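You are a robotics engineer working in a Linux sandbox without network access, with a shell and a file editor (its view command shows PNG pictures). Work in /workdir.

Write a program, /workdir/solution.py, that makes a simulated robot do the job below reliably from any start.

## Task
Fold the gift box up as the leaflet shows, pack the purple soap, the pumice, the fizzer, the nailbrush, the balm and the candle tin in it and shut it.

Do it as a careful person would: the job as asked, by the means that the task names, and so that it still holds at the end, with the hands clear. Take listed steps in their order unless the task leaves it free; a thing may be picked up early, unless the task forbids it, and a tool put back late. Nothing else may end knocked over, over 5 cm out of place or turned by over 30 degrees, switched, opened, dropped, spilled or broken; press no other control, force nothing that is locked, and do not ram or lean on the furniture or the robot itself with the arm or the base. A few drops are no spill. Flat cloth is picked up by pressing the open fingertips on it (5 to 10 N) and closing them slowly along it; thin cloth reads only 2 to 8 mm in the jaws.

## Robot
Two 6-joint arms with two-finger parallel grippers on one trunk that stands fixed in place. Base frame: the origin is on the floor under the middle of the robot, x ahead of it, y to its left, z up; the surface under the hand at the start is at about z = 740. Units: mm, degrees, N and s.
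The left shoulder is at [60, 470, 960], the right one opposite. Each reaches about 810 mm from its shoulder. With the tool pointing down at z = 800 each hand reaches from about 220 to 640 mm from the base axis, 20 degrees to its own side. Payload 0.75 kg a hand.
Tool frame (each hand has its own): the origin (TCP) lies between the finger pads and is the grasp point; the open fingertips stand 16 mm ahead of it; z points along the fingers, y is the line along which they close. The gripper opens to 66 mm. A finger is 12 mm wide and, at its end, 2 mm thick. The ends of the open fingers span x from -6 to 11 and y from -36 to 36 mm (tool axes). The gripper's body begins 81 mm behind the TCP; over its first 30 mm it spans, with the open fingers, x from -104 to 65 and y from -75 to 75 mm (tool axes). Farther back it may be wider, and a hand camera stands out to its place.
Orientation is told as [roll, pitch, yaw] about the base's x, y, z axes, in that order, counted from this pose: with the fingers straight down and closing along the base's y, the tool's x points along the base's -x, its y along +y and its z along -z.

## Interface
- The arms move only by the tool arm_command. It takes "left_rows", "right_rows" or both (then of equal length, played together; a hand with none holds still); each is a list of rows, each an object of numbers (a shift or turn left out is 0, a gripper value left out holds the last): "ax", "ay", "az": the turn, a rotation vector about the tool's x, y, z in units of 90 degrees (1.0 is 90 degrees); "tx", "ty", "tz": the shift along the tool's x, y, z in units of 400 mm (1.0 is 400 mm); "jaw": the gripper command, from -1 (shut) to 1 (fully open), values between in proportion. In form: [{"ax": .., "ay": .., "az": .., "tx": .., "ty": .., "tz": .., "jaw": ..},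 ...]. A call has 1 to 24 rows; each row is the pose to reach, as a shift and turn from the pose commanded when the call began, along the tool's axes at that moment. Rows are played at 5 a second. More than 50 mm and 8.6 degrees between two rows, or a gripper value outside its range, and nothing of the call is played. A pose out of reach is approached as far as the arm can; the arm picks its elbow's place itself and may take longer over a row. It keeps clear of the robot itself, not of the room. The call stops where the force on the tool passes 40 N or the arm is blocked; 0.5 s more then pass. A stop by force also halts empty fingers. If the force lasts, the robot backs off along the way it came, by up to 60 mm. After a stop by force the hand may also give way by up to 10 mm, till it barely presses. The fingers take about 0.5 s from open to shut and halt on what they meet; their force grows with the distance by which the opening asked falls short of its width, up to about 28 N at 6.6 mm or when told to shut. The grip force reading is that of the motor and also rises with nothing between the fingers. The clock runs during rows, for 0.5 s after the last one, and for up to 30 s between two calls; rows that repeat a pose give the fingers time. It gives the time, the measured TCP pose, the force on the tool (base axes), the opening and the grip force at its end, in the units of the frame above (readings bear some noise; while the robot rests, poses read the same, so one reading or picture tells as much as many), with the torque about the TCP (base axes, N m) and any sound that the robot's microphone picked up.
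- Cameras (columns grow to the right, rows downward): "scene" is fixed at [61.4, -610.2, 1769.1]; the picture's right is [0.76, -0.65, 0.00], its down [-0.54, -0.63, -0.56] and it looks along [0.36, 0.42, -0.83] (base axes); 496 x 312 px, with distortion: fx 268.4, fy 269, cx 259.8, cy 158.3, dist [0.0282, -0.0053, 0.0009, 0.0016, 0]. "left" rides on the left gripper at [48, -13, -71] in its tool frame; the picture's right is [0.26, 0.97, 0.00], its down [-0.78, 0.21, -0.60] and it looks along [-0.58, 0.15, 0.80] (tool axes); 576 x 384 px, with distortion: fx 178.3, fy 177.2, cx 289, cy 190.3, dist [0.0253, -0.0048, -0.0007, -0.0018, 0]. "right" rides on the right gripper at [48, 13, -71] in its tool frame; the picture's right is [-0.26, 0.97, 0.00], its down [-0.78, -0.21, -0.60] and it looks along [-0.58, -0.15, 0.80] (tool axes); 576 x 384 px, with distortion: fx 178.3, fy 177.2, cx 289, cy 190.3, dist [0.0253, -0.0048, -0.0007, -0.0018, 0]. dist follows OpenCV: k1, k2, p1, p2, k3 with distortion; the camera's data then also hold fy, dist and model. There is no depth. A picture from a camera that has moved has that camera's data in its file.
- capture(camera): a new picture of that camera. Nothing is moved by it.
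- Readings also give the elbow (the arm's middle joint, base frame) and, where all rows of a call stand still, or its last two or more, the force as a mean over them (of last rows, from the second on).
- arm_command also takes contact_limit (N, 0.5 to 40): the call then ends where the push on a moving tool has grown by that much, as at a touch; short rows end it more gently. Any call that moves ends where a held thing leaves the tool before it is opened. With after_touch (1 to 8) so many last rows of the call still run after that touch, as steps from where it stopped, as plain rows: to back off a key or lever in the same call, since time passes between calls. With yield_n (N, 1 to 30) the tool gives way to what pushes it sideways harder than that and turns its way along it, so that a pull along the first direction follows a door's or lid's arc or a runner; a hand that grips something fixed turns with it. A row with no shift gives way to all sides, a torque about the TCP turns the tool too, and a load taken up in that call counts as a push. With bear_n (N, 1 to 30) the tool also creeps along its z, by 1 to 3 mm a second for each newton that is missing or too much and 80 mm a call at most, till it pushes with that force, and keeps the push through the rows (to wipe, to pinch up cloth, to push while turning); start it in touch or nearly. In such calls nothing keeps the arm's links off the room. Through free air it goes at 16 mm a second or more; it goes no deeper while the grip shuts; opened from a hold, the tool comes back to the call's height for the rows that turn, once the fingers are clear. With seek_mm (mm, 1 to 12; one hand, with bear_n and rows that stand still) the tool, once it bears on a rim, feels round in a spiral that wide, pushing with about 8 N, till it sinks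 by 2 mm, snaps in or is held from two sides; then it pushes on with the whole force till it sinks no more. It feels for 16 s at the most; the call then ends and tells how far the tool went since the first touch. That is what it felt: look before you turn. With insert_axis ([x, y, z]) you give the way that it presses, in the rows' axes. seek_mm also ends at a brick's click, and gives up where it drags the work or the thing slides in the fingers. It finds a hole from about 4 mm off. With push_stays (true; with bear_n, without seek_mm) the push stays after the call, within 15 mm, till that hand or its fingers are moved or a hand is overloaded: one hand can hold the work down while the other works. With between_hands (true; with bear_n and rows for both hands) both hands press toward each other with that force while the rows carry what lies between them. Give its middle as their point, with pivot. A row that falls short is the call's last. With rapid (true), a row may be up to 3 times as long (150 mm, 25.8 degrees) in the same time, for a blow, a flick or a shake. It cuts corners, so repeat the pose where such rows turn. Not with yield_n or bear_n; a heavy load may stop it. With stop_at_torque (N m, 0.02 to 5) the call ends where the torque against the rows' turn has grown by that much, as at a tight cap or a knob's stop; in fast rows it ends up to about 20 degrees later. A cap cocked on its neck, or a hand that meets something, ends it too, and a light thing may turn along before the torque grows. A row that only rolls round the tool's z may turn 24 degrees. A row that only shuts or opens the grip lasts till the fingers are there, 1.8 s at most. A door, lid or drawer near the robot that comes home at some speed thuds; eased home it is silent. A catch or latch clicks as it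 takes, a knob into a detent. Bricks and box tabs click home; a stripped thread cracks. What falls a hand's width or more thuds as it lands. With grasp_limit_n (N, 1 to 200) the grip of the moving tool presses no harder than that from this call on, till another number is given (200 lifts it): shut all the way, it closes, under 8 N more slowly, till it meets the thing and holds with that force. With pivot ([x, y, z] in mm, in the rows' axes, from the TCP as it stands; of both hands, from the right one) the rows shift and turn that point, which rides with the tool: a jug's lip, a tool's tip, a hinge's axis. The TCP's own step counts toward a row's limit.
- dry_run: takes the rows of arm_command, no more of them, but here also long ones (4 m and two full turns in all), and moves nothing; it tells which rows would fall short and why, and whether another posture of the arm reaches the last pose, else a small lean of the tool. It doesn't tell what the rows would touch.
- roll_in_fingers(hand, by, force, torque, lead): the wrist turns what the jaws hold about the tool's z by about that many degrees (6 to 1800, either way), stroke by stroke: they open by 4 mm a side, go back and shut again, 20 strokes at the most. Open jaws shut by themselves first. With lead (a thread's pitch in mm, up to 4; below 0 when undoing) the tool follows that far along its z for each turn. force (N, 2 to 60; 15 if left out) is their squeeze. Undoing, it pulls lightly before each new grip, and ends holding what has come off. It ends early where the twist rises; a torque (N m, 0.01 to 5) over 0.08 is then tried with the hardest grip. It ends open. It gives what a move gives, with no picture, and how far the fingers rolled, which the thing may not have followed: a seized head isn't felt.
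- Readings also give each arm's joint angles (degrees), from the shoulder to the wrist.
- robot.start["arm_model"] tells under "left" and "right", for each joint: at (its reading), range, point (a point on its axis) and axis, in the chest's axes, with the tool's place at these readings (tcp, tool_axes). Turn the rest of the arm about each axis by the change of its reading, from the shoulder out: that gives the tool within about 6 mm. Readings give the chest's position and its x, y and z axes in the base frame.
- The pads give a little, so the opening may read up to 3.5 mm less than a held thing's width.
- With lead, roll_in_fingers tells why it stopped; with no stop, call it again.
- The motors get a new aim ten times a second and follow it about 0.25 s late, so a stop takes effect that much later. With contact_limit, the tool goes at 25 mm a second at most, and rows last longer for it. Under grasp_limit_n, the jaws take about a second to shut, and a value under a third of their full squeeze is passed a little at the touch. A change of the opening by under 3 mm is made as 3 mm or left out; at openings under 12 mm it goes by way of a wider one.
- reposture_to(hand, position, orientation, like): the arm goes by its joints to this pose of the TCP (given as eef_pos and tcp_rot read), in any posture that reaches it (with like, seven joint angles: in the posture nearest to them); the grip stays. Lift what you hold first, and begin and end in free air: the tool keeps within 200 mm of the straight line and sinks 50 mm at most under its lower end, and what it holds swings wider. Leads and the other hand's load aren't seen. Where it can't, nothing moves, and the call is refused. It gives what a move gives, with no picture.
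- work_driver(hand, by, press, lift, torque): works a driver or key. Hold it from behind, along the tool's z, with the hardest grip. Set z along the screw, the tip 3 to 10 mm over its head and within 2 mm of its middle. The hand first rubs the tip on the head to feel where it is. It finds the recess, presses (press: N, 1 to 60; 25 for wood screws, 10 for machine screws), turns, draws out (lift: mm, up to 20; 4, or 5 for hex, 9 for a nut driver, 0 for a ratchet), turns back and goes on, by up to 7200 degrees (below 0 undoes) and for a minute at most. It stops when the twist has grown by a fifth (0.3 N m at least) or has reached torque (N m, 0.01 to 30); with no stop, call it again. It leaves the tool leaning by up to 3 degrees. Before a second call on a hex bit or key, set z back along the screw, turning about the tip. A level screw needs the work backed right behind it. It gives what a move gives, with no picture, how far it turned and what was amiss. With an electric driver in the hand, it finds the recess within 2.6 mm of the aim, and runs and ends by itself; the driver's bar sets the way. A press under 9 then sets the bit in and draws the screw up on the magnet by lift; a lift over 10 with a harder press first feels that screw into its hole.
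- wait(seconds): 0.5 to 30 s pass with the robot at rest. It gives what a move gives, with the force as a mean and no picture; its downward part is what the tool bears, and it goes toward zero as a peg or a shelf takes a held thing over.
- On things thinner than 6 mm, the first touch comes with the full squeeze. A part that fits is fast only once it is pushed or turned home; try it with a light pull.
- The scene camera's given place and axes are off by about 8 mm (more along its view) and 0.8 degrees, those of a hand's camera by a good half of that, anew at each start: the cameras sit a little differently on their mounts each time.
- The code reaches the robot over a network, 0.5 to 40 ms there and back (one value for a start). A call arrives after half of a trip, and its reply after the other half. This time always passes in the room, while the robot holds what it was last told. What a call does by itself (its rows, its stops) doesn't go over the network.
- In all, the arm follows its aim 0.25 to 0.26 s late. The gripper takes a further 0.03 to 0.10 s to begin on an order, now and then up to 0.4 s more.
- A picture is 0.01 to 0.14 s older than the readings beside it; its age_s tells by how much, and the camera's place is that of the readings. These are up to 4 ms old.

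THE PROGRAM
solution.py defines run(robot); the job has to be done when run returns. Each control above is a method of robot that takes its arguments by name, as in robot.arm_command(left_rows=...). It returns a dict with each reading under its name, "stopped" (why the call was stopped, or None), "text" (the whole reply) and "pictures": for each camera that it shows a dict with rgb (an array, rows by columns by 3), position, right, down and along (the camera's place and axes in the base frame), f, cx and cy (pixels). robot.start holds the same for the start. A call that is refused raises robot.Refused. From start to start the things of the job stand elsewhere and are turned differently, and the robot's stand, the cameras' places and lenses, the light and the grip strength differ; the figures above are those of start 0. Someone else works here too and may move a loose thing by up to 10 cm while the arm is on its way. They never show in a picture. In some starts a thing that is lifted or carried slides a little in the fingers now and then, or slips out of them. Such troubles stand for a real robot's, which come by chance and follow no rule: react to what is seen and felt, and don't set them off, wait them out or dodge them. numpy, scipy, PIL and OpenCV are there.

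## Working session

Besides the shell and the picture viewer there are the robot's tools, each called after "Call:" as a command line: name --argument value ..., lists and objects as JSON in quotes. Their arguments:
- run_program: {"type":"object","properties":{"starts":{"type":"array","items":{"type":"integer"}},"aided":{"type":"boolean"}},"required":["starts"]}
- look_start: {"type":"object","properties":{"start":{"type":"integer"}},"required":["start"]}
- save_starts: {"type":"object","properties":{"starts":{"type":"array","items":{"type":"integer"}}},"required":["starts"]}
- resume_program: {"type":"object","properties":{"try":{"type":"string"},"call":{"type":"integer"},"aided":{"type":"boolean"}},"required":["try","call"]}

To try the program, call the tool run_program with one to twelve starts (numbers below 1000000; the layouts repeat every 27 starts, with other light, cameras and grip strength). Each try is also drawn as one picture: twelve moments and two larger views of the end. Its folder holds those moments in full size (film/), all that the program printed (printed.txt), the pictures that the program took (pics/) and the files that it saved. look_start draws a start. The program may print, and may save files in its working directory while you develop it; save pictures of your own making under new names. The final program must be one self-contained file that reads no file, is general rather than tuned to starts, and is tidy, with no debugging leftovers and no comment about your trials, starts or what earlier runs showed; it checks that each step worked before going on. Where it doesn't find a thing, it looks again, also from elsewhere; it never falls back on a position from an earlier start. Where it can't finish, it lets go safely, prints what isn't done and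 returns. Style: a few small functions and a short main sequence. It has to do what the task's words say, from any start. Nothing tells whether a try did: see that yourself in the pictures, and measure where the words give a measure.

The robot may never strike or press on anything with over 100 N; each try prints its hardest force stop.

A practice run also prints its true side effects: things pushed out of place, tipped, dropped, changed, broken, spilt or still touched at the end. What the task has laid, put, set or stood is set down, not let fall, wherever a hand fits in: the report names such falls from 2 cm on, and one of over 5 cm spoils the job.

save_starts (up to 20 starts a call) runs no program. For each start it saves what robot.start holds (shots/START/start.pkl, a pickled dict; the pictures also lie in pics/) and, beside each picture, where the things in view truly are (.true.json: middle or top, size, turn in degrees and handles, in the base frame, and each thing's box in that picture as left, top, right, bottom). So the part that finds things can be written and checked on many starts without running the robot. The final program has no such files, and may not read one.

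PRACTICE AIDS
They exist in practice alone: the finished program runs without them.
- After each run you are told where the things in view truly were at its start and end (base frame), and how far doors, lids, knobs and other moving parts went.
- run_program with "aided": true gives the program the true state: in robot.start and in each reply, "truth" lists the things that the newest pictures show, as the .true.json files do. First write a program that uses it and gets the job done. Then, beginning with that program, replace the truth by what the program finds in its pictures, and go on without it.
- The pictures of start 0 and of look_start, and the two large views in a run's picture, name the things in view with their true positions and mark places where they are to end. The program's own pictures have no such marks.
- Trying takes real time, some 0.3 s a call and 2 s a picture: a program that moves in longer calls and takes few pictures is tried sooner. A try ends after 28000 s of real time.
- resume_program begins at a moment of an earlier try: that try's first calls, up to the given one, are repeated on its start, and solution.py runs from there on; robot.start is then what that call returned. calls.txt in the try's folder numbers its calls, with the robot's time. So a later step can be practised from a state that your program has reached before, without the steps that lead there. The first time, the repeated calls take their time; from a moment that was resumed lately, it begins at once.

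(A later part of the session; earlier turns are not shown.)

```bash
cd /workdir && cat src/a_geometry.py src/b_arm.py
```

```text
"""Fold up a mailer box, pack six things in it and shut it.

The hand cameras keep a model of the box and of the arms' errors up to date. Every step is planned on that model,
with whichever hand has the most room, and is repeated until the pictures show it done.
"""
import itertools
import re
from collections import namedtuple

import cv2
import numpy as np
from scipy.spatial import ConvexHull, cKDTree
from scipy.spatial.transform import Rotation

# ---------------------------------------------------------------- geometry

TABLE = 740.0
DOWN = np.diag([-1.0, 1.0, -1.0])
ZERO = np.zeros(3)


def rx(a):
    c, s = np.cos(np.radians(a)), np.sin(np.radians(a))
    return np.array([[1, 0, 0], [0, c, -s], [0, s, c]])


def ry(a):
    c, s = np.cos(np.radians(a)), np.sin(np.radians(a))
    return np.array([[c, 0, s], [0, 1, 0], [-s, 0, c]])


def rz(a):
    c, s = np.cos(np.radians(a)), np.sin(np.radians(a))
    return np.array([[c, -s, 0], [s, c, 0], [0, 0, 1]])


def pose(R=np.eye(3), p=ZERO):
    T = np.eye(4)
    T[:3, :3], T[:3, 3] = R, p
    return T


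def on_table(x, y, yaw):
    return pose(rz(yaw), (x, y, TABLE))


def inv(T):
    return pose(T[:3, :3].T, -T[:3, :3].T @ T[:3, 3])


def tf(T, points):
    return np.asarray(points, float) @ T[:3, :3].T + T[:3, 3]


def twist(x):
    return pose(Rotation.from_rotvec(x[3:6], degrees=True).as_matrix(), x[:3])


def untwist(T):
    return np.r_[T[:3, 3], Rotation.from_matrix(T[:3, :3]).as_rotvec(degrees=True)]


def between(A, B, f):
    return pose((A @ twist(untwist(inv(A) @ B) * f))[:3, :3], A[:3, 3] + (B[:3, 3] - A[:3, 3]) * f)


def raised(T, height):
    return pose(p=(0, 0, height)) @ T


def heading(v):
    return np.degrees(np.arctan2(v[1], v[0]))


def wrapped(angle, period=360):
    return (angle + period / 2) % period - period / 2


def unit(v):
    return v / (np.linalg.norm(v, axis=-1, keepdims=True) + 1e-9)


def down(force):
    return np.array([0, 0, -float(force)])

# ---------------------------------------------------------------- the arms

SIGN = {"left": -1, "right": 1}
OTHER = {"left": "right", "right": "left"}
UPPER_ARM, FOREARM, HAND = np.array([59.55, 0, 300]), 300.0, 199.75
LOW, HIGH = np.array([-173, -102, 22, -173, -103, -173]), np.array([173, 69, 176, 173, 124, 173])
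STIFFNESS = np.array([1.1, 4.2, 4.3, 1.0, 3.5, 0.6])        # N m a degree
SAG = np.array([0, 0.14, 0.11, 0.3, 0.3, 0])                # degrees a N m of weight
PLAY = np.array([0.1, 0.05, 0.2, 0.18, 0.22, 0.12])         # degrees lost to friction
PLAY_LOADED = np.array([0, 0.09, 0.06, 0, 0, 0])            # more of it for each N m
FLEX = np.array([0, 0, 0.3, -0.3, -0.2, 0])                 # degrees a N m that the motors do not see
PARKED = np.array([12, -14, 108])                           # shoulder and elbow, out of the way
OPEN = 66.0


def shoulder(side):
    return np.array([60, -470.0 * SIGN[side], 960])


def chain(side, q):
    """The tool's pose, and a point on each joint's axis with that axis."""
    s, root = SIGN[side], shoulder(side)
    R1 = rz(s * q[0])
    elbow = root + R1 @ ry(q[1]) @ UPPER_ARM
    R3 = R1 @ ry(q[1] + q[2])
    wrist = elbow + R3[:, 2] * FOREARM
    R4 = R3 @ rz(s * q[3])
    R6 = R4 @ ry(q[4]) @ rz(s * q[5])
    axes = [[0, 0, s], R1[:, 1], R1[:, 1], s * R3[:, 2], R4[:, 1], s * R6[:, 2]]
    return pose(R6, wrist + R6[:, 2] * HAND), np.array([root, root, elbow, wrist, wrist, wrist]), np.array(axes)


def fk(side, q):
    return chain(side, q)[0]


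def ik(side, T):
    """Joint angles with the elbow up; an arm that is too short comes out stretched."""
    s, w = SIGN[side], T[:3, 3] - T[:3, 2] * HAND - shoulder(side)
    upper, kink = np.linalg.norm(UPPER_ARM), heading(UPPER_ARM[[2, 0]])
    d = min(np.linalg.norm(w), upper + FOREARM - 1e-6)
    rise = np.degrees(np.arccos((upper ** 2 + d ** 2 - FOREARM ** 2) / (2 * upper * d)))
    q1 = heading([w[2], np.hypot(w[0], w[1])]) - rise - kink
    q2 = 180 + kink - np.degrees(np.arccos((upper ** 2 + FOREARM ** 2 - d ** 2) / (2 * upper * FOREARM)))
    M = (rz(heading(w)) @ ry(q1 + q2)).T @ T[:3, :3]
    q4 = np.degrees(np.arccos(np.clip(M[2, 2], -1, 1)))
    return np.array([s * heading(w), q1, q2, s * heading(M[:2, 2]), q4, s * heading([-M[2, 0], M[2, 1]])])


def gravity(side, q):
    """The torque of the arm's own weight in each joint."""
    T, points, axes = chain(side, q)
    masses = [(2, 0.8, (points[1] + 2 * points[2]) / 3), (3, 0.75, (points[2] + points[3]) / 2),
              (6, 1.0, points[3] + 95 * T[:3, 2] - 15 * T[:3, 0])]
    torque = np.zeros(6)
    for n, mass, centre in masses:
        d = centre - points[:n]
        torque[:n] += mass * 9.81e-3 * (axes[:n, 1] * d[:, 0] - axes[:n, 0] * d[:, 1])
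    return torque


def fingertip(finger=0, width=0.0):
    """The end of the +y or -y finger, or the point between the two, in the tool's frame."""
    return np.array([3.4, finger * (width / 2 + 0.5), 16])


def tool_at(point, R, tip=fingertip()):
    return pose(R, np.asarray(point, float) - R @ tip)


def solid(*corners):
    grids = [np.linspace(a, b, int((b - a) / 14) + 2) for a, b in zip(corners[::2], corners[1::2])]
    return np.array(list(itertools.product(*grids)))


GRIPPER_BODY = np.concatenate([solid(-22, 22, -75, 75, -94, -74), solid(-33, 33, -75, 75, -99, -94),
                               solid(-113, -38, -23, 23, -128, -100), solid(22, 64, -25, 25, -92, -66),
                               solid(-32, 32, -30, 30, -225, -130)[::2]])
FINGER = np.concatenate([solid(-2, 8, 0, 2, 14, 16), solid(-14, 18, 3, 13, -12, -11), solid(-26, 27, 6, 25, -60, -38)])


def hand_points(width):
    finger = FINGER + [0, width / 2, 0]
    return np.concatenate([GRIPPER_BODY, finger, finger * [1, -1, 1]])


class Trouble(Exception):
    """A step could not be carried through."""


class NoRoom(Trouble):
    """No hand can do a step where its object now lies."""


class Arm:
    """One soft arm: what it reads, what it was told, and how that differs from where it is."""

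    def __init__(self, side):
        self.side = side
        self.offset, self.flex, self.mount = np.zeros(6), FLEX, np.eye(4)
        self.way = np.zeros(6)
        self.jaw, self.load = OPEN, np.zeros((0, 3))

    def resting(self):
        """The command that holds the arm where it is: about what the robot puts in force at a stop."""
        return fk(self.side, self.q - SAG * gravity(self.side, self.q))

    def rebase(self):
        self.told, self.adrift = self.resting(), True
        self.aim, self.bias, self.way = self.q, np.zeros(6), np.zeros(6)

    def true_pose(self, q):
        return fk(self.side, q + self.offset + self.flex * gravity(self.side, q))

    def now(self):
        return self.true_pose(self.q)

    def goal(self):
        return self.true_pose(self.aim)

    def lag(self):
        """How far the hand stays above its goal: a few mm mean that it rests on something."""
        return (self.now() - self.goal())[2, 3]

    def joints_for(self, T):
        q = ik(self.side, T)
        return q - self.offset - self.flex * gravity(self.side, q)

    def reaches(self, T):
        q = self.joints_for(T)
        return (q > LOW).all() and (q < HIGH).all()

    def solve(self, T):
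        if not self.reaches(T):
            raise NoRoom("out of the %s arm's reach" % self.side)
        return self.joints_for(T)

    def compliance(self, q, tip):
        """How far each joint gives for a force that the tip exerts."""
        T, points, axes = chain(self.side, q)
        return np.cross(axes, (tf(T, tip) - points) / 1e3) / STIFFNESS[:, None]

    def pressing(self, T, force):
        """Where the hand would go, were nothing there, when told to press at this pose."""
        q = ik(self.side, T)
        return fk(self.side, q + self.compliance(q, fingertip()) @ force)

    def line(self, stations, step=12, tip=fingertip()):
        """Rows (joint angles and their lead) along straight lines through poses or (pose, force) pairs."""
        A, lead, rows = self.goal(), self.bias, []
        for station in stations:
            B, force = station if isinstance(station, tuple) else (station, ZERO)
            new_lead = self.compliance(self.solve(B), tip) @ force
            d = untwist(inv(A) @ B)
            n = int(max(np.linalg.norm(d[:3]) / step, np.linalg.norm(d[3:]) / 4, abs(new_lead - lead).max() / 1.2)) + 1
            rows += [np.r_[self.solve(between(A, B, k / n)), lead + (new_lead - lead) * k / n] for k in range(1, n + 1)]
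            A, lead = B, new_lead
        return rows

    def swing(self, postures):
        """Rows that lead by the joints through these postures."""
        rows = []
        for a, b in zip([self.aim] + postures, postures):
            qs = np.linspace(a, b, 40)
            poses = [fk(self.side, q) for q in qs]
            steps = np.array([untwist(inv(A) @ B) for A, B in zip(poses, poses[1:])])
            pace = np.maximum(np.linalg.norm(steps[:, :3], axis=1) / 42, np.linalg.norm(steps[:, 3:], axis=1) / 7.4)
            time = np.r_[0, np.cumsum(pace + 1e-9)]
            for t in np.linspace(0, time[-1], int(time[-1] + 0.99) + 1)[1:]:
                rows.append(np.r_[a + (b - a) * np.interp(t, time, np.linspace(0, 1, 40)), np.zeros(6)])
        return rows

    def command(self):
        weight = gravity(self.side, self.aim)
        return fk(self.side, self.aim + self.bias - SAG * weight + self.way * (PLAY + PLAY_LOADED * abs(weight)))

    def commands(self, rows):
        """The poses to order so that the arm, sagging and sticking as it does, follows the rows."""
        poses, pace = [], 0
        for row in rows:
            change = np.where(abs(row[:6] - self.aim) > 0.01, row[:6] - self.aim, row[6:] - self.bias)
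            way = np.where(abs(change) > 0.01, np.sign(change), self.way)
            turning = (way != self.way)[1:3]
            poses += poses[-1:] * 2 * int((turning & (pace > 0.3)).any())
            self.way, pace = way, abs(change[1:3])
            if turning.any():
                poses.append(self.command())
            self.aim, self.bias = row[:6], row[6:]
            poses.append(self.command())
        return poses or [self.told]


def camera_pose(shot):
    return pose(np.array([shot["right"], shot["down"], shot["along"]]).T, shot["position"])


class Rig:
    """The two arms."""

    def __init__(self, robot):
        self.robot = robot
        self.arms = {side: Arm(side) for side in SIGN}
        self.table, self.ceiling, self.clicks = None, 110, 0
        self.read(robot.start)
        for side, arm in self.arms.items():
            arm.rebase()
            arm.seat = inv(arm.measured) @ camera_pose(robot.start["pictures"][side])

    def read(self, reply):
        for side, arm in self.arms.items():
            R = Rotation.from_euler("xyz", reply[side + "_tcp_rot"], degrees=True).as_matrix() @ DOWN
            arm.measured = pose(R, reply[side + "_eef_pos"])
            q = np.delete(reply[side + "_joint angles"], 2)
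            arm.q = q + np.clip(ik(side, arm.measured) - q, -0.2, 0.2)
            arm.width, arm.squeeze = reply[side + "_width"], reply[side + "_finger_force"]
        self.clicks += sum(heard.count("click") for heard in re.findall("heard:.*", reply.get("text", "")))
        self.reply = reply

    def order(self, control, **arguments):
        """Use one of the robot's controls; gives why it was refused or stopped, if it was."""
        try:
            self.read(control(**arguments))
        except self.robot.Refused as refusal:
            return "refused: %s" % refusal
        return self.reply["stopped"]

    def anchor(self):
        """Rows count from the commanded pose, which no reading tells: so name it outright, in free air."""
        for side, arm in self.arms.items():
            T = arm.command()
            turn = Rotation.from_matrix(T[:3, :3] @ DOWN).as_euler("xyz", degrees=True)
            if arm.adrift and not self.order(self.robot.reposture_to, hand=side, position=T[:3, 3].tolist(),
                                             orientation=turn.tolist(), like=np.insert(arm.aim, 2, 0).tolist()):
                arm.told, arm.adrift = T, False

    def move(self, jaw=None, limit=None, **paths):
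        """Play the rows of one arm or of both together; a list of jaw widths is spread over the rows."""
        orders = {side: self.arms[side].commands(rows) for side, rows in paths.items()}
        first, count = 0, max(map(len, orders.values()))
        while first < count:
            call = {"grasp_limit_n": limit} if limit else {}
            for side, poses in orders.items():
                arm, rows = self.arms[side], []
                widths = np.atleast_1d((jaw or {}).get(side, arm.jaw))
                for k in range(first, min(first + 24, count)):
                    T = poses[min(k, len(poses) - 1)]
                    step = untwist(inv(arm.told) @ T) / np.repeat([400, 90], 3)
                    arm.jaw = float(np.interp(k + 1, np.linspace(0, count, len(widths)), widths))
                    rows.append(dict(zip(("tx", "ty", "tz", "ax", "ay", "az"), step.tolist()), jaw=arm.jaw / 33 - 1))
                arm.told, call[side + "_rows"] = T, rows
            stop = self.order(self.robot.arm_command, **call) or ("a move fell short" if "short" in self.reply["text"] else "")
            slip = re.search(r"row (\d+).*held thing left", stop)
            if stop and not slip:
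                for arm in self.arms.values():
                    arm.rebase()
                raise Trouble(stop)
            first += int(slip[1]) if slip else 24
            for side, arm in self.arms.items() if slip else ():
                note("slip", side)
                arm.told, arm.adrift, count = arm.resting(), True, max(count, first + 1)
                orders.setdefault(side, [arm.command()])

    def follow(self, side, stations, step=12, tip=fingertip(), jaw=None, limit=None):
        self.move(jaw=None if jaw is None else {side: jaw}, limit=limit,
                  **{side: self.arms[side].line(stations, step, tip)})

    def land(self, side, T, tip, press, jaw=None):
        """Come down on the card and press; gives how much higher than thought it lies."""
        self.follow(side, [raised(T, 10), T, (T, down(10))], 12, tip, jaw, limit=200)
        level = np.clip(tf(self.arms[side].now(), tip)[2] - tf(T, tip)[2], -6, 6)
        self.follow(side, [(raised(T, level), down(press)) if press else raised(T, level + 1)], 12, tip)
        return level

    def put_down(self, side):
        """Lower what the hand carries till it rests on something, and let go of it."""
        arm = self.arms[side]
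        height, T, arm.load = tf(arm.goal(), arm.load)[:, 2].min() - TABLE, arm.goal(), arm.load[:0]
        for left in np.r_[np.arange(height - 12, 6, -9), 3, -4]:
            self.follow(side, [raised(T, left - height)], 6)
            if arm.lag() > 4:
                break
        note("set", side, left, "short %.1f w %.1f" % (arm.lag(), arm.width))
        rest = raised(arm.goal(), max(0, arm.lag() - 1))
        self.follow(side, [rest] * 4, jaw=[min(OPEN, arm.width + 9)])
        self.follow(side, [raised(rest, 25)], 8)

    def wait(self, seconds):
        self.read(self.robot.wait(seconds=seconds))

    def rise(self, jaw=None):
        """Lift the hands that are low straight up, side by side, till the fingertips are over the box."""
        lifts = {side: TABLE + self.ceiling - tf(arm.goal(), fingertip())[2] for side, arm in self.arms.items()}
        paths = {}
        for side, arm in self.arms.items():
            T = arm.goal()
            fit = [h for h in np.linspace(0, max(lifts.values()), 6) if arm.reaches(raised(T, h))]
            if lifts[side] > 5 and fit:
                paths[side] = arm.line([raised(T, min(10, max(fit))), raised(T, max(fit))], 35)
        if paths:
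            self.move(jaw=jaw, **paths)

    def free(self):
        """After a mishap: put down what is carried, open up, and back each low hand out, the way it points or otherwise."""
        for side, arm in sorted(self.arms.items(), key=lambda item: -item[1].width):
            ways = [lambda T: T @ pose(p=(0, 0, -60)), lambda T: raised(T, 60), lambda T: pose(p=(-20, -50 * SIGN[side], 30)) @ T]
            for way in ways if arm.goal()[2, 3] < TABLE + self.ceiling + 30 or len(arm.load) else []:
                try:
                    if len(arm.load):
                        self.put_down(side)
                    else:
                        self.follow(side, [raised(arm.goal(), 3)] * 4, jaw=[OPEN if arm.width > 1 else 0])
                    self.follow(side, [way(arm.goal())], 15)
                    break
                except Trouble:
                    note("free", side, sys.exc_info()[1])
                    continue

    def is_clear(self, paths):
        """Whether two hands can follow these rows without coming lower or nearer to anything than they must."""
        swept = []
        for side, rows in paths.items():
            arm = self.arms[side]
            points = np.array([tf(arm.true_pose(row[:6]), hand_points(OPEN)[::2]) for row in [arm.aim, *rows]])
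            room = np.minimum(points[..., 2].min(1) - TABLE - self.ceiling, self.gap(points).min(1) - 40)
            if room.min() < min(0, room[0], room[-1]) - 6:
                return False
            swept.append(points.reshape(-1, 3))
        return np.isinf(cKDTree(swept[0]).query(swept[1], distance_upper_bound=60)[0]).all()

    def gap(self, points):
        return self.table.gap(points) if self.table else np.full(points.shape[:-1], 100)

    def travel(self, jaw=None, **goals):
        """Bring hands to poses in free air, if need be by way of their own sides; a hand with no goal is parked."""
        self.rise()
        self.anchor()
        ends = {side: arm.solve(goals[side]) if side in goals else np.r_[PARKED, arm.aim[3:]] for side, arm in self.arms.items()}
        if not self.is_clear({side: arm.swing([ends[side]]) for side, arm in self.arms.items()}):
            self.move(**{side: arm.swing([np.r_[PARKED, arm.aim[3:]], np.r_[PARKED, ends[side][3:]]])
                         for side, arm in self.arms.items()})
        self.move(jaw=jaw, limit=200, **{side: arm.swing([ends[side]]) for side, arm in self.arms.items()})


# ---------------------------------------------------------------- choosing postures


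def natural_turns(side, point, tilts=(0, 12, 24, 36)):
    """Ways to point the fingers at a spot from above, each with what it costs."""
    az = heading(np.asarray(point) - shoulder(side))
    return [(rz(az + swing) @ ry(-tilt) @ DOWN @ rz(roll), 0.2 * tilt) for tilt in tilts
            for swing in ((-30, 0, 30, 60 * SIGN[side]) if tilt else (0,)) for roll in range(-165, 180, 30)]


def straddling(az, lean=0, tilt=0, flip=1):
    """Fingers down and closing along that heading; the hand leans that way, and the `flip` finger is behind."""
    return rz(az + 90) @ rx(lean) @ ry(-tilt) @ DOWN @ rz(0 if flip > 0 else 180)


def slack(rig, side, poses, width, floor):
    """About how many mm are left, on a way through poses, to the joints' ends, the robot's body, the leaflet and a floor."""
    arm, room, last = rig.arms[side], 30, None
    for T in poses:
        room = min(room, 603 - np.linalg.norm(T[:3, 3] - T[:3, 2] * HAND - shoulder(side)))
        if room < 0:
            break
        q, hand = ik(side, T) - arm.offset, tf(T, hand_points(width))
        body = hand[:len(GRIPPER_BODY)]
        room = min(room, 3 * (HIGH - 1 - q).min(), 3 * (q - LOW - 1)[[3, 5]].min(), 2 * (q[4] - 10),
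                   np.maximum(hand[:, 0] - 178, hand[:, 2] - 835).min(), body[:, 2].min() - TABLE - floor,
                   rig.gap(body).min() - 10, 30 if last is None else 170 - abs(q - last).max())
        last = q
    return room


def ranked(rig, side, options):
    """The options (poses, cost, jaw width, floor, result) that the hand can take, the roomiest first."""
    rated = [(slack(rig, side, poses, width, floor), cost, poses, width, result) for poses, cost, width, floor, result in options]
    return sorted((r for r in rated if r[0] > 3), key=lambda r: r[1] - r[0])


def choose(rig, options):
    """The hand and the result of the roomiest option; `options` lists them for a hand."""
    best = [(r[0] - r[1], side, r[4]) for side in SIGN for r in ranked(rig, side, options(side))[:1]]
    if not best:
        raise NoRoom("no hand gets there")
    note("score", [(round(b[0]), b[1]) for b in best])
    return max(best, key=lambda b: b[0])[1:]


def choose_pair(rig, work, hold):
    """The working hand and the results of one option for each hand that keep well apart."""
    best = (-np.inf, -1)
    for side in SIGN:
        lists = [[(room, cost, np.concatenate([tf(T, hand_points(width)) for T in poses]), result)
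                  for room, cost, poses, width, result in ranked(rig, hand, options(hand))]
                 for hand, options in ((side, work), (OTHER[side], hold))]
        for start in lists[0][:12:3] if lists[1] else []:
            picks = [start, None]
            for k in (1, 0, 1):
                room, cost, points, _ = picks[1 - k]
                tree = cKDTree(points)
                gaps = [tree.query(r[2], distance_upper_bound=52)[0].min() - 22 for r in lists[k]]
                scores = [min(gap, room, r[0]) + 0.3 * (min(gap, 30) + room + r[0]) - cost - r[1] - 99 * (gap < 0)
                          for gap, r in zip(gaps, lists[k])]
                picks[k] = lists[k][int(np.argmax(scores))]
            best = max(best, (max(scores), gaps[int(np.argmax(scores))], side, picks), key=lambda b: b[0])
    if best[1] < 0:
        raise NoRoom("the two hands find no room")
    note("%s gap %.0f room %.0f %.0f" % (best[2], best[1], best[3][0][0], best[3][1][0]))
    return best[2], best[3][0][3], best[3][1][3]
```

```bash
cd /workdir && cat src/c_box.py src/d_sight.py
```

```text
# ---------------------------------------------------------------- the box

# Box frame: x across the blank, y toward the lid, z up; the origin is under the middle of the floor.
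# A panel has a parent, the middle of its crease, the heading away from that crease, and its outline when flat.
CARD = 3.0


def both_halves(half):
    return half + [(-x, y) for x, y in half[::-1]]


PANELS = {
    "floor": (None, (0, 0), 0, both_halves([(86.5, -91.5), (86.5, 91.5)])),
    "front": ("floor", (0, -91.5), -90, both_halves([(89, -142.5), (86.5, -91.5)])),
    "rim": ("front", (0, -142.5), -90, both_halves([(84.6, -149.4), (84.6, -142.5)])),
    "inner": ("rim", (0, -149.4), -90, both_halves(
        [(31, -199.3), (32, -202.3), (65, -202.3), (66, -199.3), (83, -199.3), (84.6, -149.4)])),
    "back": ("floor", (0, 91.5), 90, both_halves([(86.5, 91.5), (88, 142.5)])),
    "lid": ("back", (0, 142.5), 90, both_halves([(82, 142.5), (82, 315.6)])),
    "flap": ("lid", (0, 315.6), 90, both_halves([(77, 315.6), (66, 358)])),
}
for mark, s in (("+", 1), ("-", -1)):
    WING = [(82, 148.5), (100, 155.5), (110, 167), (118, 180), (124.5, 195), (124.5, 293), (82, 310)]
    EAR = [(90, 88.3), (135.7, 88.3), (135.7, 128), (127, 146.3), (90, 146.3)]
    PANELS["side" + mark] = ("floor", (86.5 * s, 0), 90 - 90 * s,
                             [(x * s, y) for x, y in [(86.5, -88.3), (137.7, -88.3), (137.7, 88.3), (86.5, 88.3)]])
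    PANELS["wing" + mark] = ("lid", (82 * s, 245), 90 - 90 * s, [(x * s, y) for x, y in WING])
    PANELS["back ear" + mark] = ("side" + mark, (113 * s, 88.3), 90, [(x * s, y) for x, y in EAR])
    PANELS["front ear" + mark] = ("side" + mark, (113 * s, -88.3), -90, [(x * s, -y) for x, y in EAR])


def flat_crease(name):
    """A frame on the crease of the flat blank, with x away from the crease."""
    return pose(rz(PANELS[name][2]), (*PANELS[name][1], CARD / 2))


def reach_of(name):
    """How far the middle of a panel's edge is from its crease."""
    return tf(inv(flat_crease(name)), [(x, y, 0) for x, y in PANELS[name][3]])[:, 0].max() - 3 * (name == "inner")


class Box:
    """Where the box lies and how far each crease is bent."""

    def __init__(self, place):
        self.place = place
        self.angle = dict.fromkeys(PANELS, 0.0)

    def altered(self, angles=(), place=None):
        other = Box(self.place if place is None else place)
        other.angle = {**self.angle, **dict(angles)}
        return other

    def panel(self, name):
        """Carries a point of the flat blank to where it is now."""
        if name == "floor":
            return self.place
        return self.crease(name) @ pose(ry(-self.angle[name])) @ inv(flat_crease(name))

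    def crease(self, name):
        return self.panel(PANELS[name][0]) @ flat_crease(name)

    def corners(self):
        return [tf(self.panel(name), [(x, y, CARD / 2) for x, y in PANELS[name][3]]) for name in PANELS]

    def point(self, x, y, z):
        return tf(self.place, (x, y, z))

    def yaw(self):
        return heading(self.place[:3, 0])


# ---------------------------------------------------------------- seeing

NAMES = list(PANELS)
HULLS = [ConvexHull(PANELS[name][3]).equations for name in NAMES]
HULLS = np.array([np.resize(hull, (max(map(len, HULLS)), 3)) for hull in HULLS])
FINGER_CORNERS = np.array([(8.4, 0.7, 16.2), (17.4, 21.6, -29.7), (-1.7, 0.3, 15.7), (-24.7, 6.5, -48.8)])
FINGER_HULL = np.array([*FINGER_CORNERS, (18, 5, -35), (22, 26, -35), (24, 27, -43), (18, 34, -56),
                        (18, 36, -70), (18, 5, -70), (-25, 6, -75)])


def lineage(name):
    return [name] + lineage(PANELS[name][0]) if name else []


def outline_points():
    """Points along the panels' outlines: the panel, the place, the way out of it, and whether the card is cut there."""
    rows = []
    for index, name in enumerate(NAMES):
        corners = np.array(PANELS[name][3], float)
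        for a, b in zip(corners, np.roll(corners, 1, 0)):
            length, out = np.linalg.norm(b - a), unit(b - a)[::-1] * [1, -1]
            out *= np.sign(out @ (a - corners.mean(0)))
            for point in a + np.outer(np.arange(3, length - 2, 5), unit(b - a)):
                joined = (HULLS @ [*(point + out), 1] < 0).all(1)
                rows.append([index, *point, 0, *out, 0, not np.delete(joined, index).any()])
    rows = np.array(rows)
    return rows[:, 0].astype(int), rows[:, 1:4], rows[:, 4:7], rows[:, 7] > 0


OUTLINE = outline_points()
CARRIES = np.array([[hinge in lineage(name) for hinge in NAMES[1:]] for name in NAMES])


def crossings(frames, eye, points):
    """How far from the eye toward each point the first card lies, as a share of the way; infinite if there is none."""
    start = np.einsum("nji,nj->ni", frames[:, :3, :3], eye - frames[:, :3, 3])[:, None]
    ways = (points - eye) @ frames[:, :3, :3]
    share = (CARD / 2 - start[..., 2]) / (ways[..., 2] + 1e-9)
    spots = start + share[..., None] * ways
    spots[..., 2] = 1
    return np.where((spots @ HULLS.transpose(0, 2, 1) < 0).all(2) & (share > 0), share, np.inf).min(0)


def sample(image, pixels):
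    maps = np.float32(pixels).reshape(len(pixels), -1, 2)
    return cv2.remap(image, maps, None, cv2.INTER_LINEAR, borderMode=cv2.BORDER_REPLICATE).reshape(*pixels.shape[:-1], *image.shape[2:])


def hue_of(rgb):
    return np.log((rgb[..., ::2] + 4) / (rgb[..., 1:2] + 4))


class Picture:
    """A hand camera's picture, with the joint angles that belong to it."""

    def __init__(self, rig, side):
        self.shot = rig.robot.capture(camera=side)["pictures"][side]
        self.arm = arm = rig.arms[side]
        self.q, self.width = ik(side, camera_pose(self.shot) @ inv(arm.seat)), arm.width
        self.rgb = cv2.GaussianBlur(np.float32(self.shot["rgb"]), (0, 0), 0.7)
        red, green, blue = cv2.split(self.rgb)
        self.pink = np.clip((red + blue - 2 * green) / (green + 60), -0.05, 0.5)
        self.linear_pink = (red + blue - 2 * green) / 200
        self.dark = -np.minimum(red, 130) / 200
        self.clear = np.pad(np.ones(np.subtract(red.shape, 6), np.float32), 3)
        for points in (*self.fingers(FINGER_HULL), tf(arm.now(), arm.load)):
            self.blank_out(points, 9)
        other = rig.arms[OTHER[side]]
        hand, elbow = tf(other.now(), hand_points(other.width)), chain(other.side, other.q)[1][2]
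        forearm = np.concatenate([end + solid(-30, 30, -30, 30, -30, 30) for end in (elbow, tf(other.now(), (0, 0, -HAND)))])
        for points in (*np.split(hand, [len(GRIPPER_BODY), len(GRIPPER_BODY) + len(FINGER)]), forearm):
            self.blank_out(points, 13)

    def camera(self):
        return self.arm.true_pose(self.q) @ self.arm.mount @ self.arm.seat

    def fingers(self, points):
        return [tf(self.arm.true_pose(self.q), (points + [0, self.width / 2, 0]) * [1, s, 1]) for s in (1, -1)]

    def project(self, points):
        """Pixels; whatever is far outside the view or behind it comes to lie just outside the picture."""
        local, shot = tf(inv(self.camera()), points), self.shot
        x, y = np.moveaxis(local[..., :2], -1, 0) / np.maximum(local[..., 2], np.hypot(local[..., 0], local[..., 1]) / 2.4)
        (k1, k2, p1, p2, _), r = shot["dist"], x * x + y * y
        gain = 1 + k1 * r + k2 * r * r
        return np.stack([shot["cx"] + shot["f"] * (x * gain + 2 * p1 * x * y + p2 * (r + 2 * x * x)),
                         shot["cy"] + shot["fy"] * (y * gain + 2 * p2 * x * y + p1 * (r + 2 * y * y))], -1)

    def blank_out(self, points, margin):
        ahead = points[tf(inv(self.camera()), points)[:, 2] > 5]
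        if len(ahead) > 2:
            hull = cv2.convexHull(np.int32(self.project(ahead)))
            cv2.fillConvexPoly(self.clear, hull, 0)
            cv2.polylines(self.clear, [hull], True, 0, margin)

    def plan(self, image, grid):
        """An image's values at points of the room, and whether they show."""
        pixels = self.project(grid)
        return sample(image, pixels), sample(self.clear, pixels)

    def likeness(self, hue, tolerance):
        """1 where the picture is not dark and has this hue; hues count from that of the card."""
        rgb = cv2.GaussianBlur(self.rgb, (0, 0), 0.8)
        away = np.linalg.norm(hue_of(rgb) - self.arm.card_hue - hue, axis=2)
        return np.float32(np.clip((tolerance - away) / 0.04 + 0.5, 0, 1) * (rgb.max(2) > 55))

    def box_edges(self, box):
        """Where pink should end: points, the way along the edge, a step off the pink, weights, and the panels."""
        index, flat, out, cut = OUTLINE
        frames, eye = np.array([box.panel(name) for name in NAMES]), self.camera()[:3, 3]
        R = frames[index, :3, :3]
        middle, out = np.einsum("nij,nj->ni", R, flat + [0, 0, CARD / 2]) + frames[index, :3, 3], np.einsum("nij,nj->ni", R, out)
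        keep = (sample(self.clear, self.project(middle)) > 0.9) & (middle[:, 0] > 200)
        index, cut, middle, out, normal = index[keep], cut[keep], middle[keep], out[keep], R[keep, :, 2]
        sight, tangent = unit(eye - middle), np.cross(normal, out)
        facing, banded = (sight * normal).sum(1), (sight * out).sum(1)
        face = normal * np.sign(facing)[:, None] * CARD / 2
        off = unit(np.cross(tangent, sight))
        off *= np.sign((off * out).sum(1))[:, None]
        distance = np.linalg.norm(eye - middle, axis=1)
        probes = np.concatenate([middle + face, middle - face, middle + 0.7 * off, middle + 5 * off])
        near, far, beside, behind = np.split(crossings(frames, eye, probes), 4)
        seen, alone = near > 1 - 2 / distance, np.isinf(beside) & np.isinf(behind)
        band = cut & seen & ~alone & (behind > 1 + 6 / distance) & (banded * CARD * self.shot["f"] > 1.2 * distance)
        first, second = seen & (abs(facing) > 0.15) & (alone | band), band & (far > 1 - 6 / distance)
        weight = np.where(cut, 1, 0.4) * np.clip(self.shot["f"] / distance * np.sqrt(1 - (sight * tangent).sum(1) ** 2), 0, 1)
        return [np.concatenate([a[first], b[second]]) for a, b in (
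            (middle + face, middle - face), (tangent, tangent), (off, -off), (weight, weight), (index, index))]

    def finger_edges(self):
        """Where the dark fingers should end, in the same form."""
        rows = []
        for a, b, c, d in self.fingers(FINGER_CORNERS):
            for start, end, inside, count in ((a, b, d, 12), (c, d, b, 14), (a, c, d, 3)):
                tangent = unit(end - start)
                off = start - inside - tangent * (tangent @ (start - inside))
                rows += [(start + (end - start) * f, tangent, unit(off), 1, -1) for f in np.linspace(0.15, 0.75, count)]
        return [np.array(column) for column in zip(*rows)]


def step_in(image, pixels, normals, reach):
    """How far along each normal the picture drops most steeply, and by how much."""
    steps = np.arange(-reach - 1.5, reach + 1.6, 0.5)
    profile = sample(image, pixels[:, None] + normals[:, None] * steps[:, None])
    drop, steps = profile[:, :-4] - profile[:, 4:], steps[2:-2]
    best = (drop * (1 - 0.4 * (steps / reach) ** 2))[:, 1:-1].argmax(1) + 1
    a, b, c = (drop[np.arange(len(best)), best + k] for k in (-1, 0, 1))
    return steps[best] + np.clip(0.25 * (a - c) / np.minimum(a - 2 * b + c, -1e-6), -0.5, 0.5), b


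class Belief:
    """A Kalman filter over all that pictures tell: each arm's errors, the box's place and its creases.

    An arm has 24 numbers: joint offsets, their change with weight, their scatter from posture to posture, the camera's seat.
    """

    ARM, PLACE, ANGLES = {"left": 0, "right": 24}, 48, 51
    ARM_DOUBT = np.array([1.5, 1, 1, 2.5, 1.5, 2.5, 0.01, 0.1, 0.2, 0.4, 0.5, 0.01,
                          0.12, 0.1, 0.15, 0.3, 0.25, 0.3, 4, 3, 4.5, 0.45, 0.45, 0.45])

    def __init__(self, rig, box):
        self.rig, self.box = rig, box
        self.x = np.zeros(self.ANGLES + len(NAMES) - 1)
        self.cover = np.diag(np.r_[self.ARM_DOUBT, self.ARM_DOUBT, 25, 25, 5, np.full(len(NAMES) - 1, 0.1)] ** 2)
        self.random = np.random.default_rng(0)

    def apply(self, x):
        self.x = x
        for side, arm in self.rig.arms.items():
            offset, flex, scatter, mount = x[self.ARM[side]:][:24].reshape(4, 6)
            arm.offset, arm.flex = offset + scatter, FLEX + flex
            arm.mount = twist(np.r_[mount[:3] + arm.seat[:3, 3], mount[3:]]) @ pose(p=-arm.seat[:3, 3])
        self.box.place = on_table(*x[self.PLACE:self.ANGLES])
        self.box.angle.update(zip(NAMES[1:], x[self.ANGLES:]))

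    def loosen(self, drift, creases):
        """Take over what the box is now thought to be like, with fresh doubt about its place and about these creases."""
        self.x[self.PLACE:] = [*self.box.place[:2, 3], self.box.yaw(), *(self.box.angle[name] for name in NAMES[1:])]
        angles = [creases.get(name, 0.4 * (abs(self.box.angle[name]) > 5)) for name in NAMES[1:]]
        self.cover = self.cover + np.diag(np.r_[np.zeros(self.PLACE), drift, drift, 0.3 * drift, angles] ** 2)

    def renew_scatter(self, side):
        scatter = self.ARM[side] + np.arange(12, 18)
        self.x[scatter] = self.cover[scatter] = self.cover[:, scatter] = 0
        self.cover[scatter, scatter] = self.ARM_DOUBT[12:18] ** 2

    def is_sure(self, creases):
        doubt = np.sqrt(np.diag(self.cover))
        return doubt[self.PLACE:self.ANGLES].max() < 5 and all(doubt[self.ANGLES + NAMES.index(name) - 1] < 2 for name in creases)

    def linearise(self, picture, points, tangent, off, weight, panel):
        """The edges' pixels and normals, and how the pixels move with each number of the state."""
        def turn(point, axis):
            return np.radians(np.concatenate([np.cross(point, axis), axis], -1))

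        arm, eye, screws = picture.arm, picture.camera()[:3, 3], np.zeros((len(self.x), 6))
        tool, pivots, axes = chain(arm.side, picture.q + arm.offset)
        joints, first, tool_axes = turn(pivots, axes), self.ARM[arm.side], tool[:3, :3].T
        screws[first:first + 24] = -np.concatenate([joints, joints * gravity(arm.side, picture.q)[:, None], joints,
                                                    np.c_[tool_axes, np.zeros((3, 3))], turn(eye, tool_axes)])
        creases = np.array([self.box.crease(name) for name in NAMES[1:]])
        screws[self.PLACE:] = [*np.eye(6)[:2], turn(self.box.place[:3, 3], [0, 0, 1]), *turn(creases[:, :3, 3], -creases[:, :3, 1])]
        moves = np.c_[np.ones((len(points), self.ANGLES)), CARRIES[panel]]
        moves[panel < 0] = np.isin(np.arange(len(self.x)), first + np.arange(18, 24))
        pixels, *shifted = picture.project(points + np.r_[[ZERO], 0.1 * np.eye(3)][:, None])
        slope = np.moveaxis(shifted - pixels, 0, 2) * 10
        normals = unit(np.einsum("nij,nj->ni", slope, tangent))[:, ::-1] * [1, -1]
        normals *= np.sign(np.einsum("ni,nij,nj->n", normals, slope, off))[:, None]
        return pixels, normals, np.concatenate([slope, np.cross(points[:, None], slope)], 2) @ screws.T * moves[:, None]

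    def scatter(self, picture, image, edges):
        """Try many states out of what is thought possible, ever closer round the best, and go to the best of all."""
        pixels, normals, slope = self.linearise(picture, *edges)
        root, best = np.linalg.cholesky(self.cover), np.zeros((1, len(self.x)))
        for spread, gap in ((1.3, 14), (0.5, 8), (0.25, 4), (0.1, 2)):
            tried = np.r_[best, np.resize(best, (600, len(self.x))) + spread * self.random.normal(size=(600, len(self.x))) @ root.T]
            moved = pixels + (tried @ slope.reshape(-1, len(self.x)).T).reshape(len(tried), -1, 2)
            contrast = np.clip(sample(image, moved - gap * normals) - sample(image, moved + gap * normals), -0.25, 0.25)
            best = tried[np.argsort(-contrast @ edges[3])[:12]]
        self.apply(self.x + best[0])

    def settle(self, picture, images, find_edges, prior):
        """Draw the model's edges onto those in the picture; gives the length found and missed, and the new precision."""
        base = np.linalg.inv(self.cover)
        for reach in (9, 5, 3, 3):
            edges = find_edges()
            if len(edges[0]) < 8:
                return 0, 1, base
            pixels, normals, slope = self.linearise(picture, *edges)
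            shift, drop = step_in(images[reach < 4], pixels, normals, reach)
            J, change = np.einsum("ni,nik->nk", normals, slope), np.zeros(len(self.x))
            for scale in (0.8, 0.5, 0.35):
                miss = shift - J @ change
                weight = edges[3] * (drop > 0.07) / (1 + (miss / (scale * reach)) ** 2) ** 2 / (1 + reach / 6) ** 2
                precision = base + J.T @ (J * weight[:, None])
                change = np.linalg.solve(precision, J.T @ (weight * shift) - base @ (self.x - prior))
            self.apply(self.x + change)
        near = np.clip(1.6 * picture.shot["f"] / np.linalg.norm(edges[0] - picture.camera()[:3, 3], axis=1), 1.2, 3)
        shown = [(drop > 0.07) & (abs(shift - J @ change) < near) for shift, drop in (step_in(image, pixels, normals, 3) for image in images)]
        found = edges[3] @ np.any(shown, 0)
        return found, edges[3].sum() - found, precision

    def fit(self, picture, guesses=({},), fingers=False):
        """Take a picture in, starting from each of some guesses at the creases; tells whether the box showed as modelled."""
        images = [picture.dark] * 2 if fingers else [picture.pink, picture.linear_pink]
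        find_edges = picture.finger_edges if fingers else lambda: picture.box_edges(self.box)
        self.renew_scatter(picture.arm.side)
        prior, results = self.x, []
        for guess in guesses:
            start = prior.copy()
            start[self.ANGLES:] = [guess.get(name, angle) for name, angle in zip(NAMES[1:], prior[self.ANGLES:])]
            for search in (False, True):
                self.apply(start)
                edges = find_edges()
                if search and len(edges[0]) > 8:
                    self.scatter(picture, images[0], edges)
                found, missed, precision = self.settle(picture, images, find_edges, start)
                surprise = (self.x - start) @ np.linalg.solve(self.cover, self.x - start)
                results.append((found - missed - surprise / 2, found, missed, self.x, precision))
                if missed < 0.1 * found:
                    break
        _, found, missed, x, precision = max(results, key=lambda r: r[0])
        self.last = [(round(r[0]), round(r[1]), round(r[2])) for r in results]
        good, self.baffled = found > max(15, 2 * missed), missed > max(30, found)
        self.apply(x if good else prior)
        if good:
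            self.cover = np.linalg.inv((precision + precision.T) / 2)
        return good


def block(length, width, middle=0):
    return np.array([(middle + x * length / 2, y * width / 2, 0) for x, y in ((1, 1), (1, -1), (-1, -1), (-1, 1))])


def disc(width):
    return np.array([rz(a)[:, 0] * width / 2 for a in range(0, 360, 15)])


# A thing to pack: its outline and height; the patches that have about its hue, and how far down its sides that goes.
Item = namedtuple("Item", "outline height patches hue tolerance depth")
ITEMS = {
    "pumice": Item(block(66, 42), 21, [block(65, 41)], (-0.27, -0.10), 0.11, 15),
    "purple soap": Item(block(62, 44), 20, [block(17, 44, -22.5), block(17, 44, 22.5)], (-0.08, 0.32), 0.21, 13),
    "balm": Item(disc(40), 19, [disc(40)], (-0.27, -0.10), 0.11, 3),
    "nailbrush": Item(block(72, 30), 23, [block(66, 26)], (-0.22, -0.28), 0.11, 7),
    "candle tin": Item(disc(50), 19, [disc(49)], (-0.15, -0.59), 0.13, 3),
    "fizzer": Item(disc(44), 19, [disc(45)], (-0.57, 0.15), 0.19, 13),
}
WOOD = (0.01, -0.34)


def is_round(name):
    return len(ITEMS[name].outline) > 4


def grid(low, high, cell, height=0):
    axes = np.arange(low[0], high[0], float(cell)), np.arange(low[1], high[1], float(cell)), [TABLE + height]
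    return np.stack(np.meshgrid(*axes, indexing="ij"), -1)[:, :, 0]


def stencil(shapes, cell, reach):
    """Convex shapes drawn round the middle of a square of a plan's cells."""
    half = int(reach / cell)
    image = np.zeros((2 * half + 1, 2 * half + 1), np.float32)
    for points in shapes:
        cv2.fillConvexPoly(image, cv2.convexHull(np.int32(16 * (half + points[:, 1::-1] / cell))), 1, shift=4)
    return image


def best_match(plan, points, stencils):
    """The best score of the stencils, given by their turn, anywhere on a plan, and that place."""
    best = []
    for yaw, image in stencils.items():
        fits = cv2.filter2D(np.float32(plan), -1, image, borderType=cv2.BORDER_CONSTANT)
        best.append((fits.max(), on_table(*points[np.unravel_index(fits.argmax(), fits.shape)][:2], yaw)))
    return max(best, key=lambda b: b[0])


def find_box(pictures, box):
    """The place of the box, folded as it is, on a plan of all the pink seen."""
    points, plan = grid((-100, -700), (1000, 700), 5), 0
    for picture in pictures:
        pink, clear = picture.plan(picture.pink, points)
        plan = plan + clear * np.clip((pink - np.percentile(pink[clear > 0.9], 10) - 0.2) * 10, -1, 1)
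    shapes = box.altered(place=np.eye(4)).corners()
    return best_match(np.clip(plan, -1, 1), points, {
        yaw: stencil([shape @ rz(-yaw) for shape in shapes], 5, 400) for yaw in range(0, 360, 4)})[1]


def find_item(picture, name, table):
    """How well a thing shows in a picture, up to 1, and its place."""
    item, eye = ITEMS[name], picture.camera()[:3, 3]
    image, yaws, slant = picture.likeness(item.hue, item.tolerance), range(0, 180, 15), ZERO
    points = grid((190, -620), (830, 620), 4, item.height)
    for cell in (4, 1):
        stencils = {}
        for yaw in [0] if is_round(name) else yaws:
            tops = [patch @ rz(-yaw) for patch in item.patches]
            inside = stencil([np.r_[top, top + item.depth * slant] for top in tops], cell, 64)
            ring = cv2.dilate(inside, np.ones((3, 3)), iterations=int(8 / cell)) - inside
            stencils[yaw] = inside / inside.sum() - 1.6 * ring / ring.sum()
        like, clear = picture.plan(image, points)
        clear *= (np.linalg.norm(points - eye, axis=2) < 1.7 * (eye - points)[..., 2]) & (table.gap(points) > 0)
        score, place = best_match(like * clear + 0.3 * (1 - clear), points, stencils)
        centre, yaw = place[:3, 3] + [0, 0, item.height], heading(place[:3, 0])
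        points, yaws = grid(centre - 70, centre + 70, 1, item.height), yaw + np.arange(-21, 22, 3)
        slant = (eye - centre) / (eye - centre)[2]
    return score, place


class Table:
    """A map of where the table is bare, and of how far each spot is from the leaflet: the large thing behind the box."""

    CELL, CORNER = 8, (150, -620)

    def __init__(self, pictures, box):
        points, bare, seen = grid(self.CORNER, (850, 620), self.CELL), 0, 0
        for picture in pictures:
            wood, clear = picture.plan(picture.likeness(WOOD, 0.15), points)
            bare, seen = bare + wood * clear, seen + clear
        self.bare = np.float32(bare > 0.3 * seen)
        covered = np.uint8((self.bare == 0) & (points[..., 0] > 540) & (abs(points[..., 1]) < 480))
        for shape in box.corners():
            cv2.fillConvexPoly(covered, np.int32(self.cells(shape) + 0.5), 0)
        leaflet = cv2.morphologyEx(covered, cv2.MORPH_OPEN, np.ones((13, 13)))
        self.gaps = np.minimum(cv2.distanceTransform(1 - leaflet, cv2.DIST_L2, 5) * self.CELL, 120)

    def cells(self, points):
        return (points[..., :2] - self.CORNER)[..., ::-1] / self.CELL

    def is_bare(self, point):
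        return sample(self.bare, self.cells(point[None]))[0] > 0.5

    def gap(self, points):
        """How near points come to the leaflet, which leans back."""
        return sample(self.gaps, self.cells(points - (points[..., 2:] - TABLE) * [0.3, 0, 0]))
```

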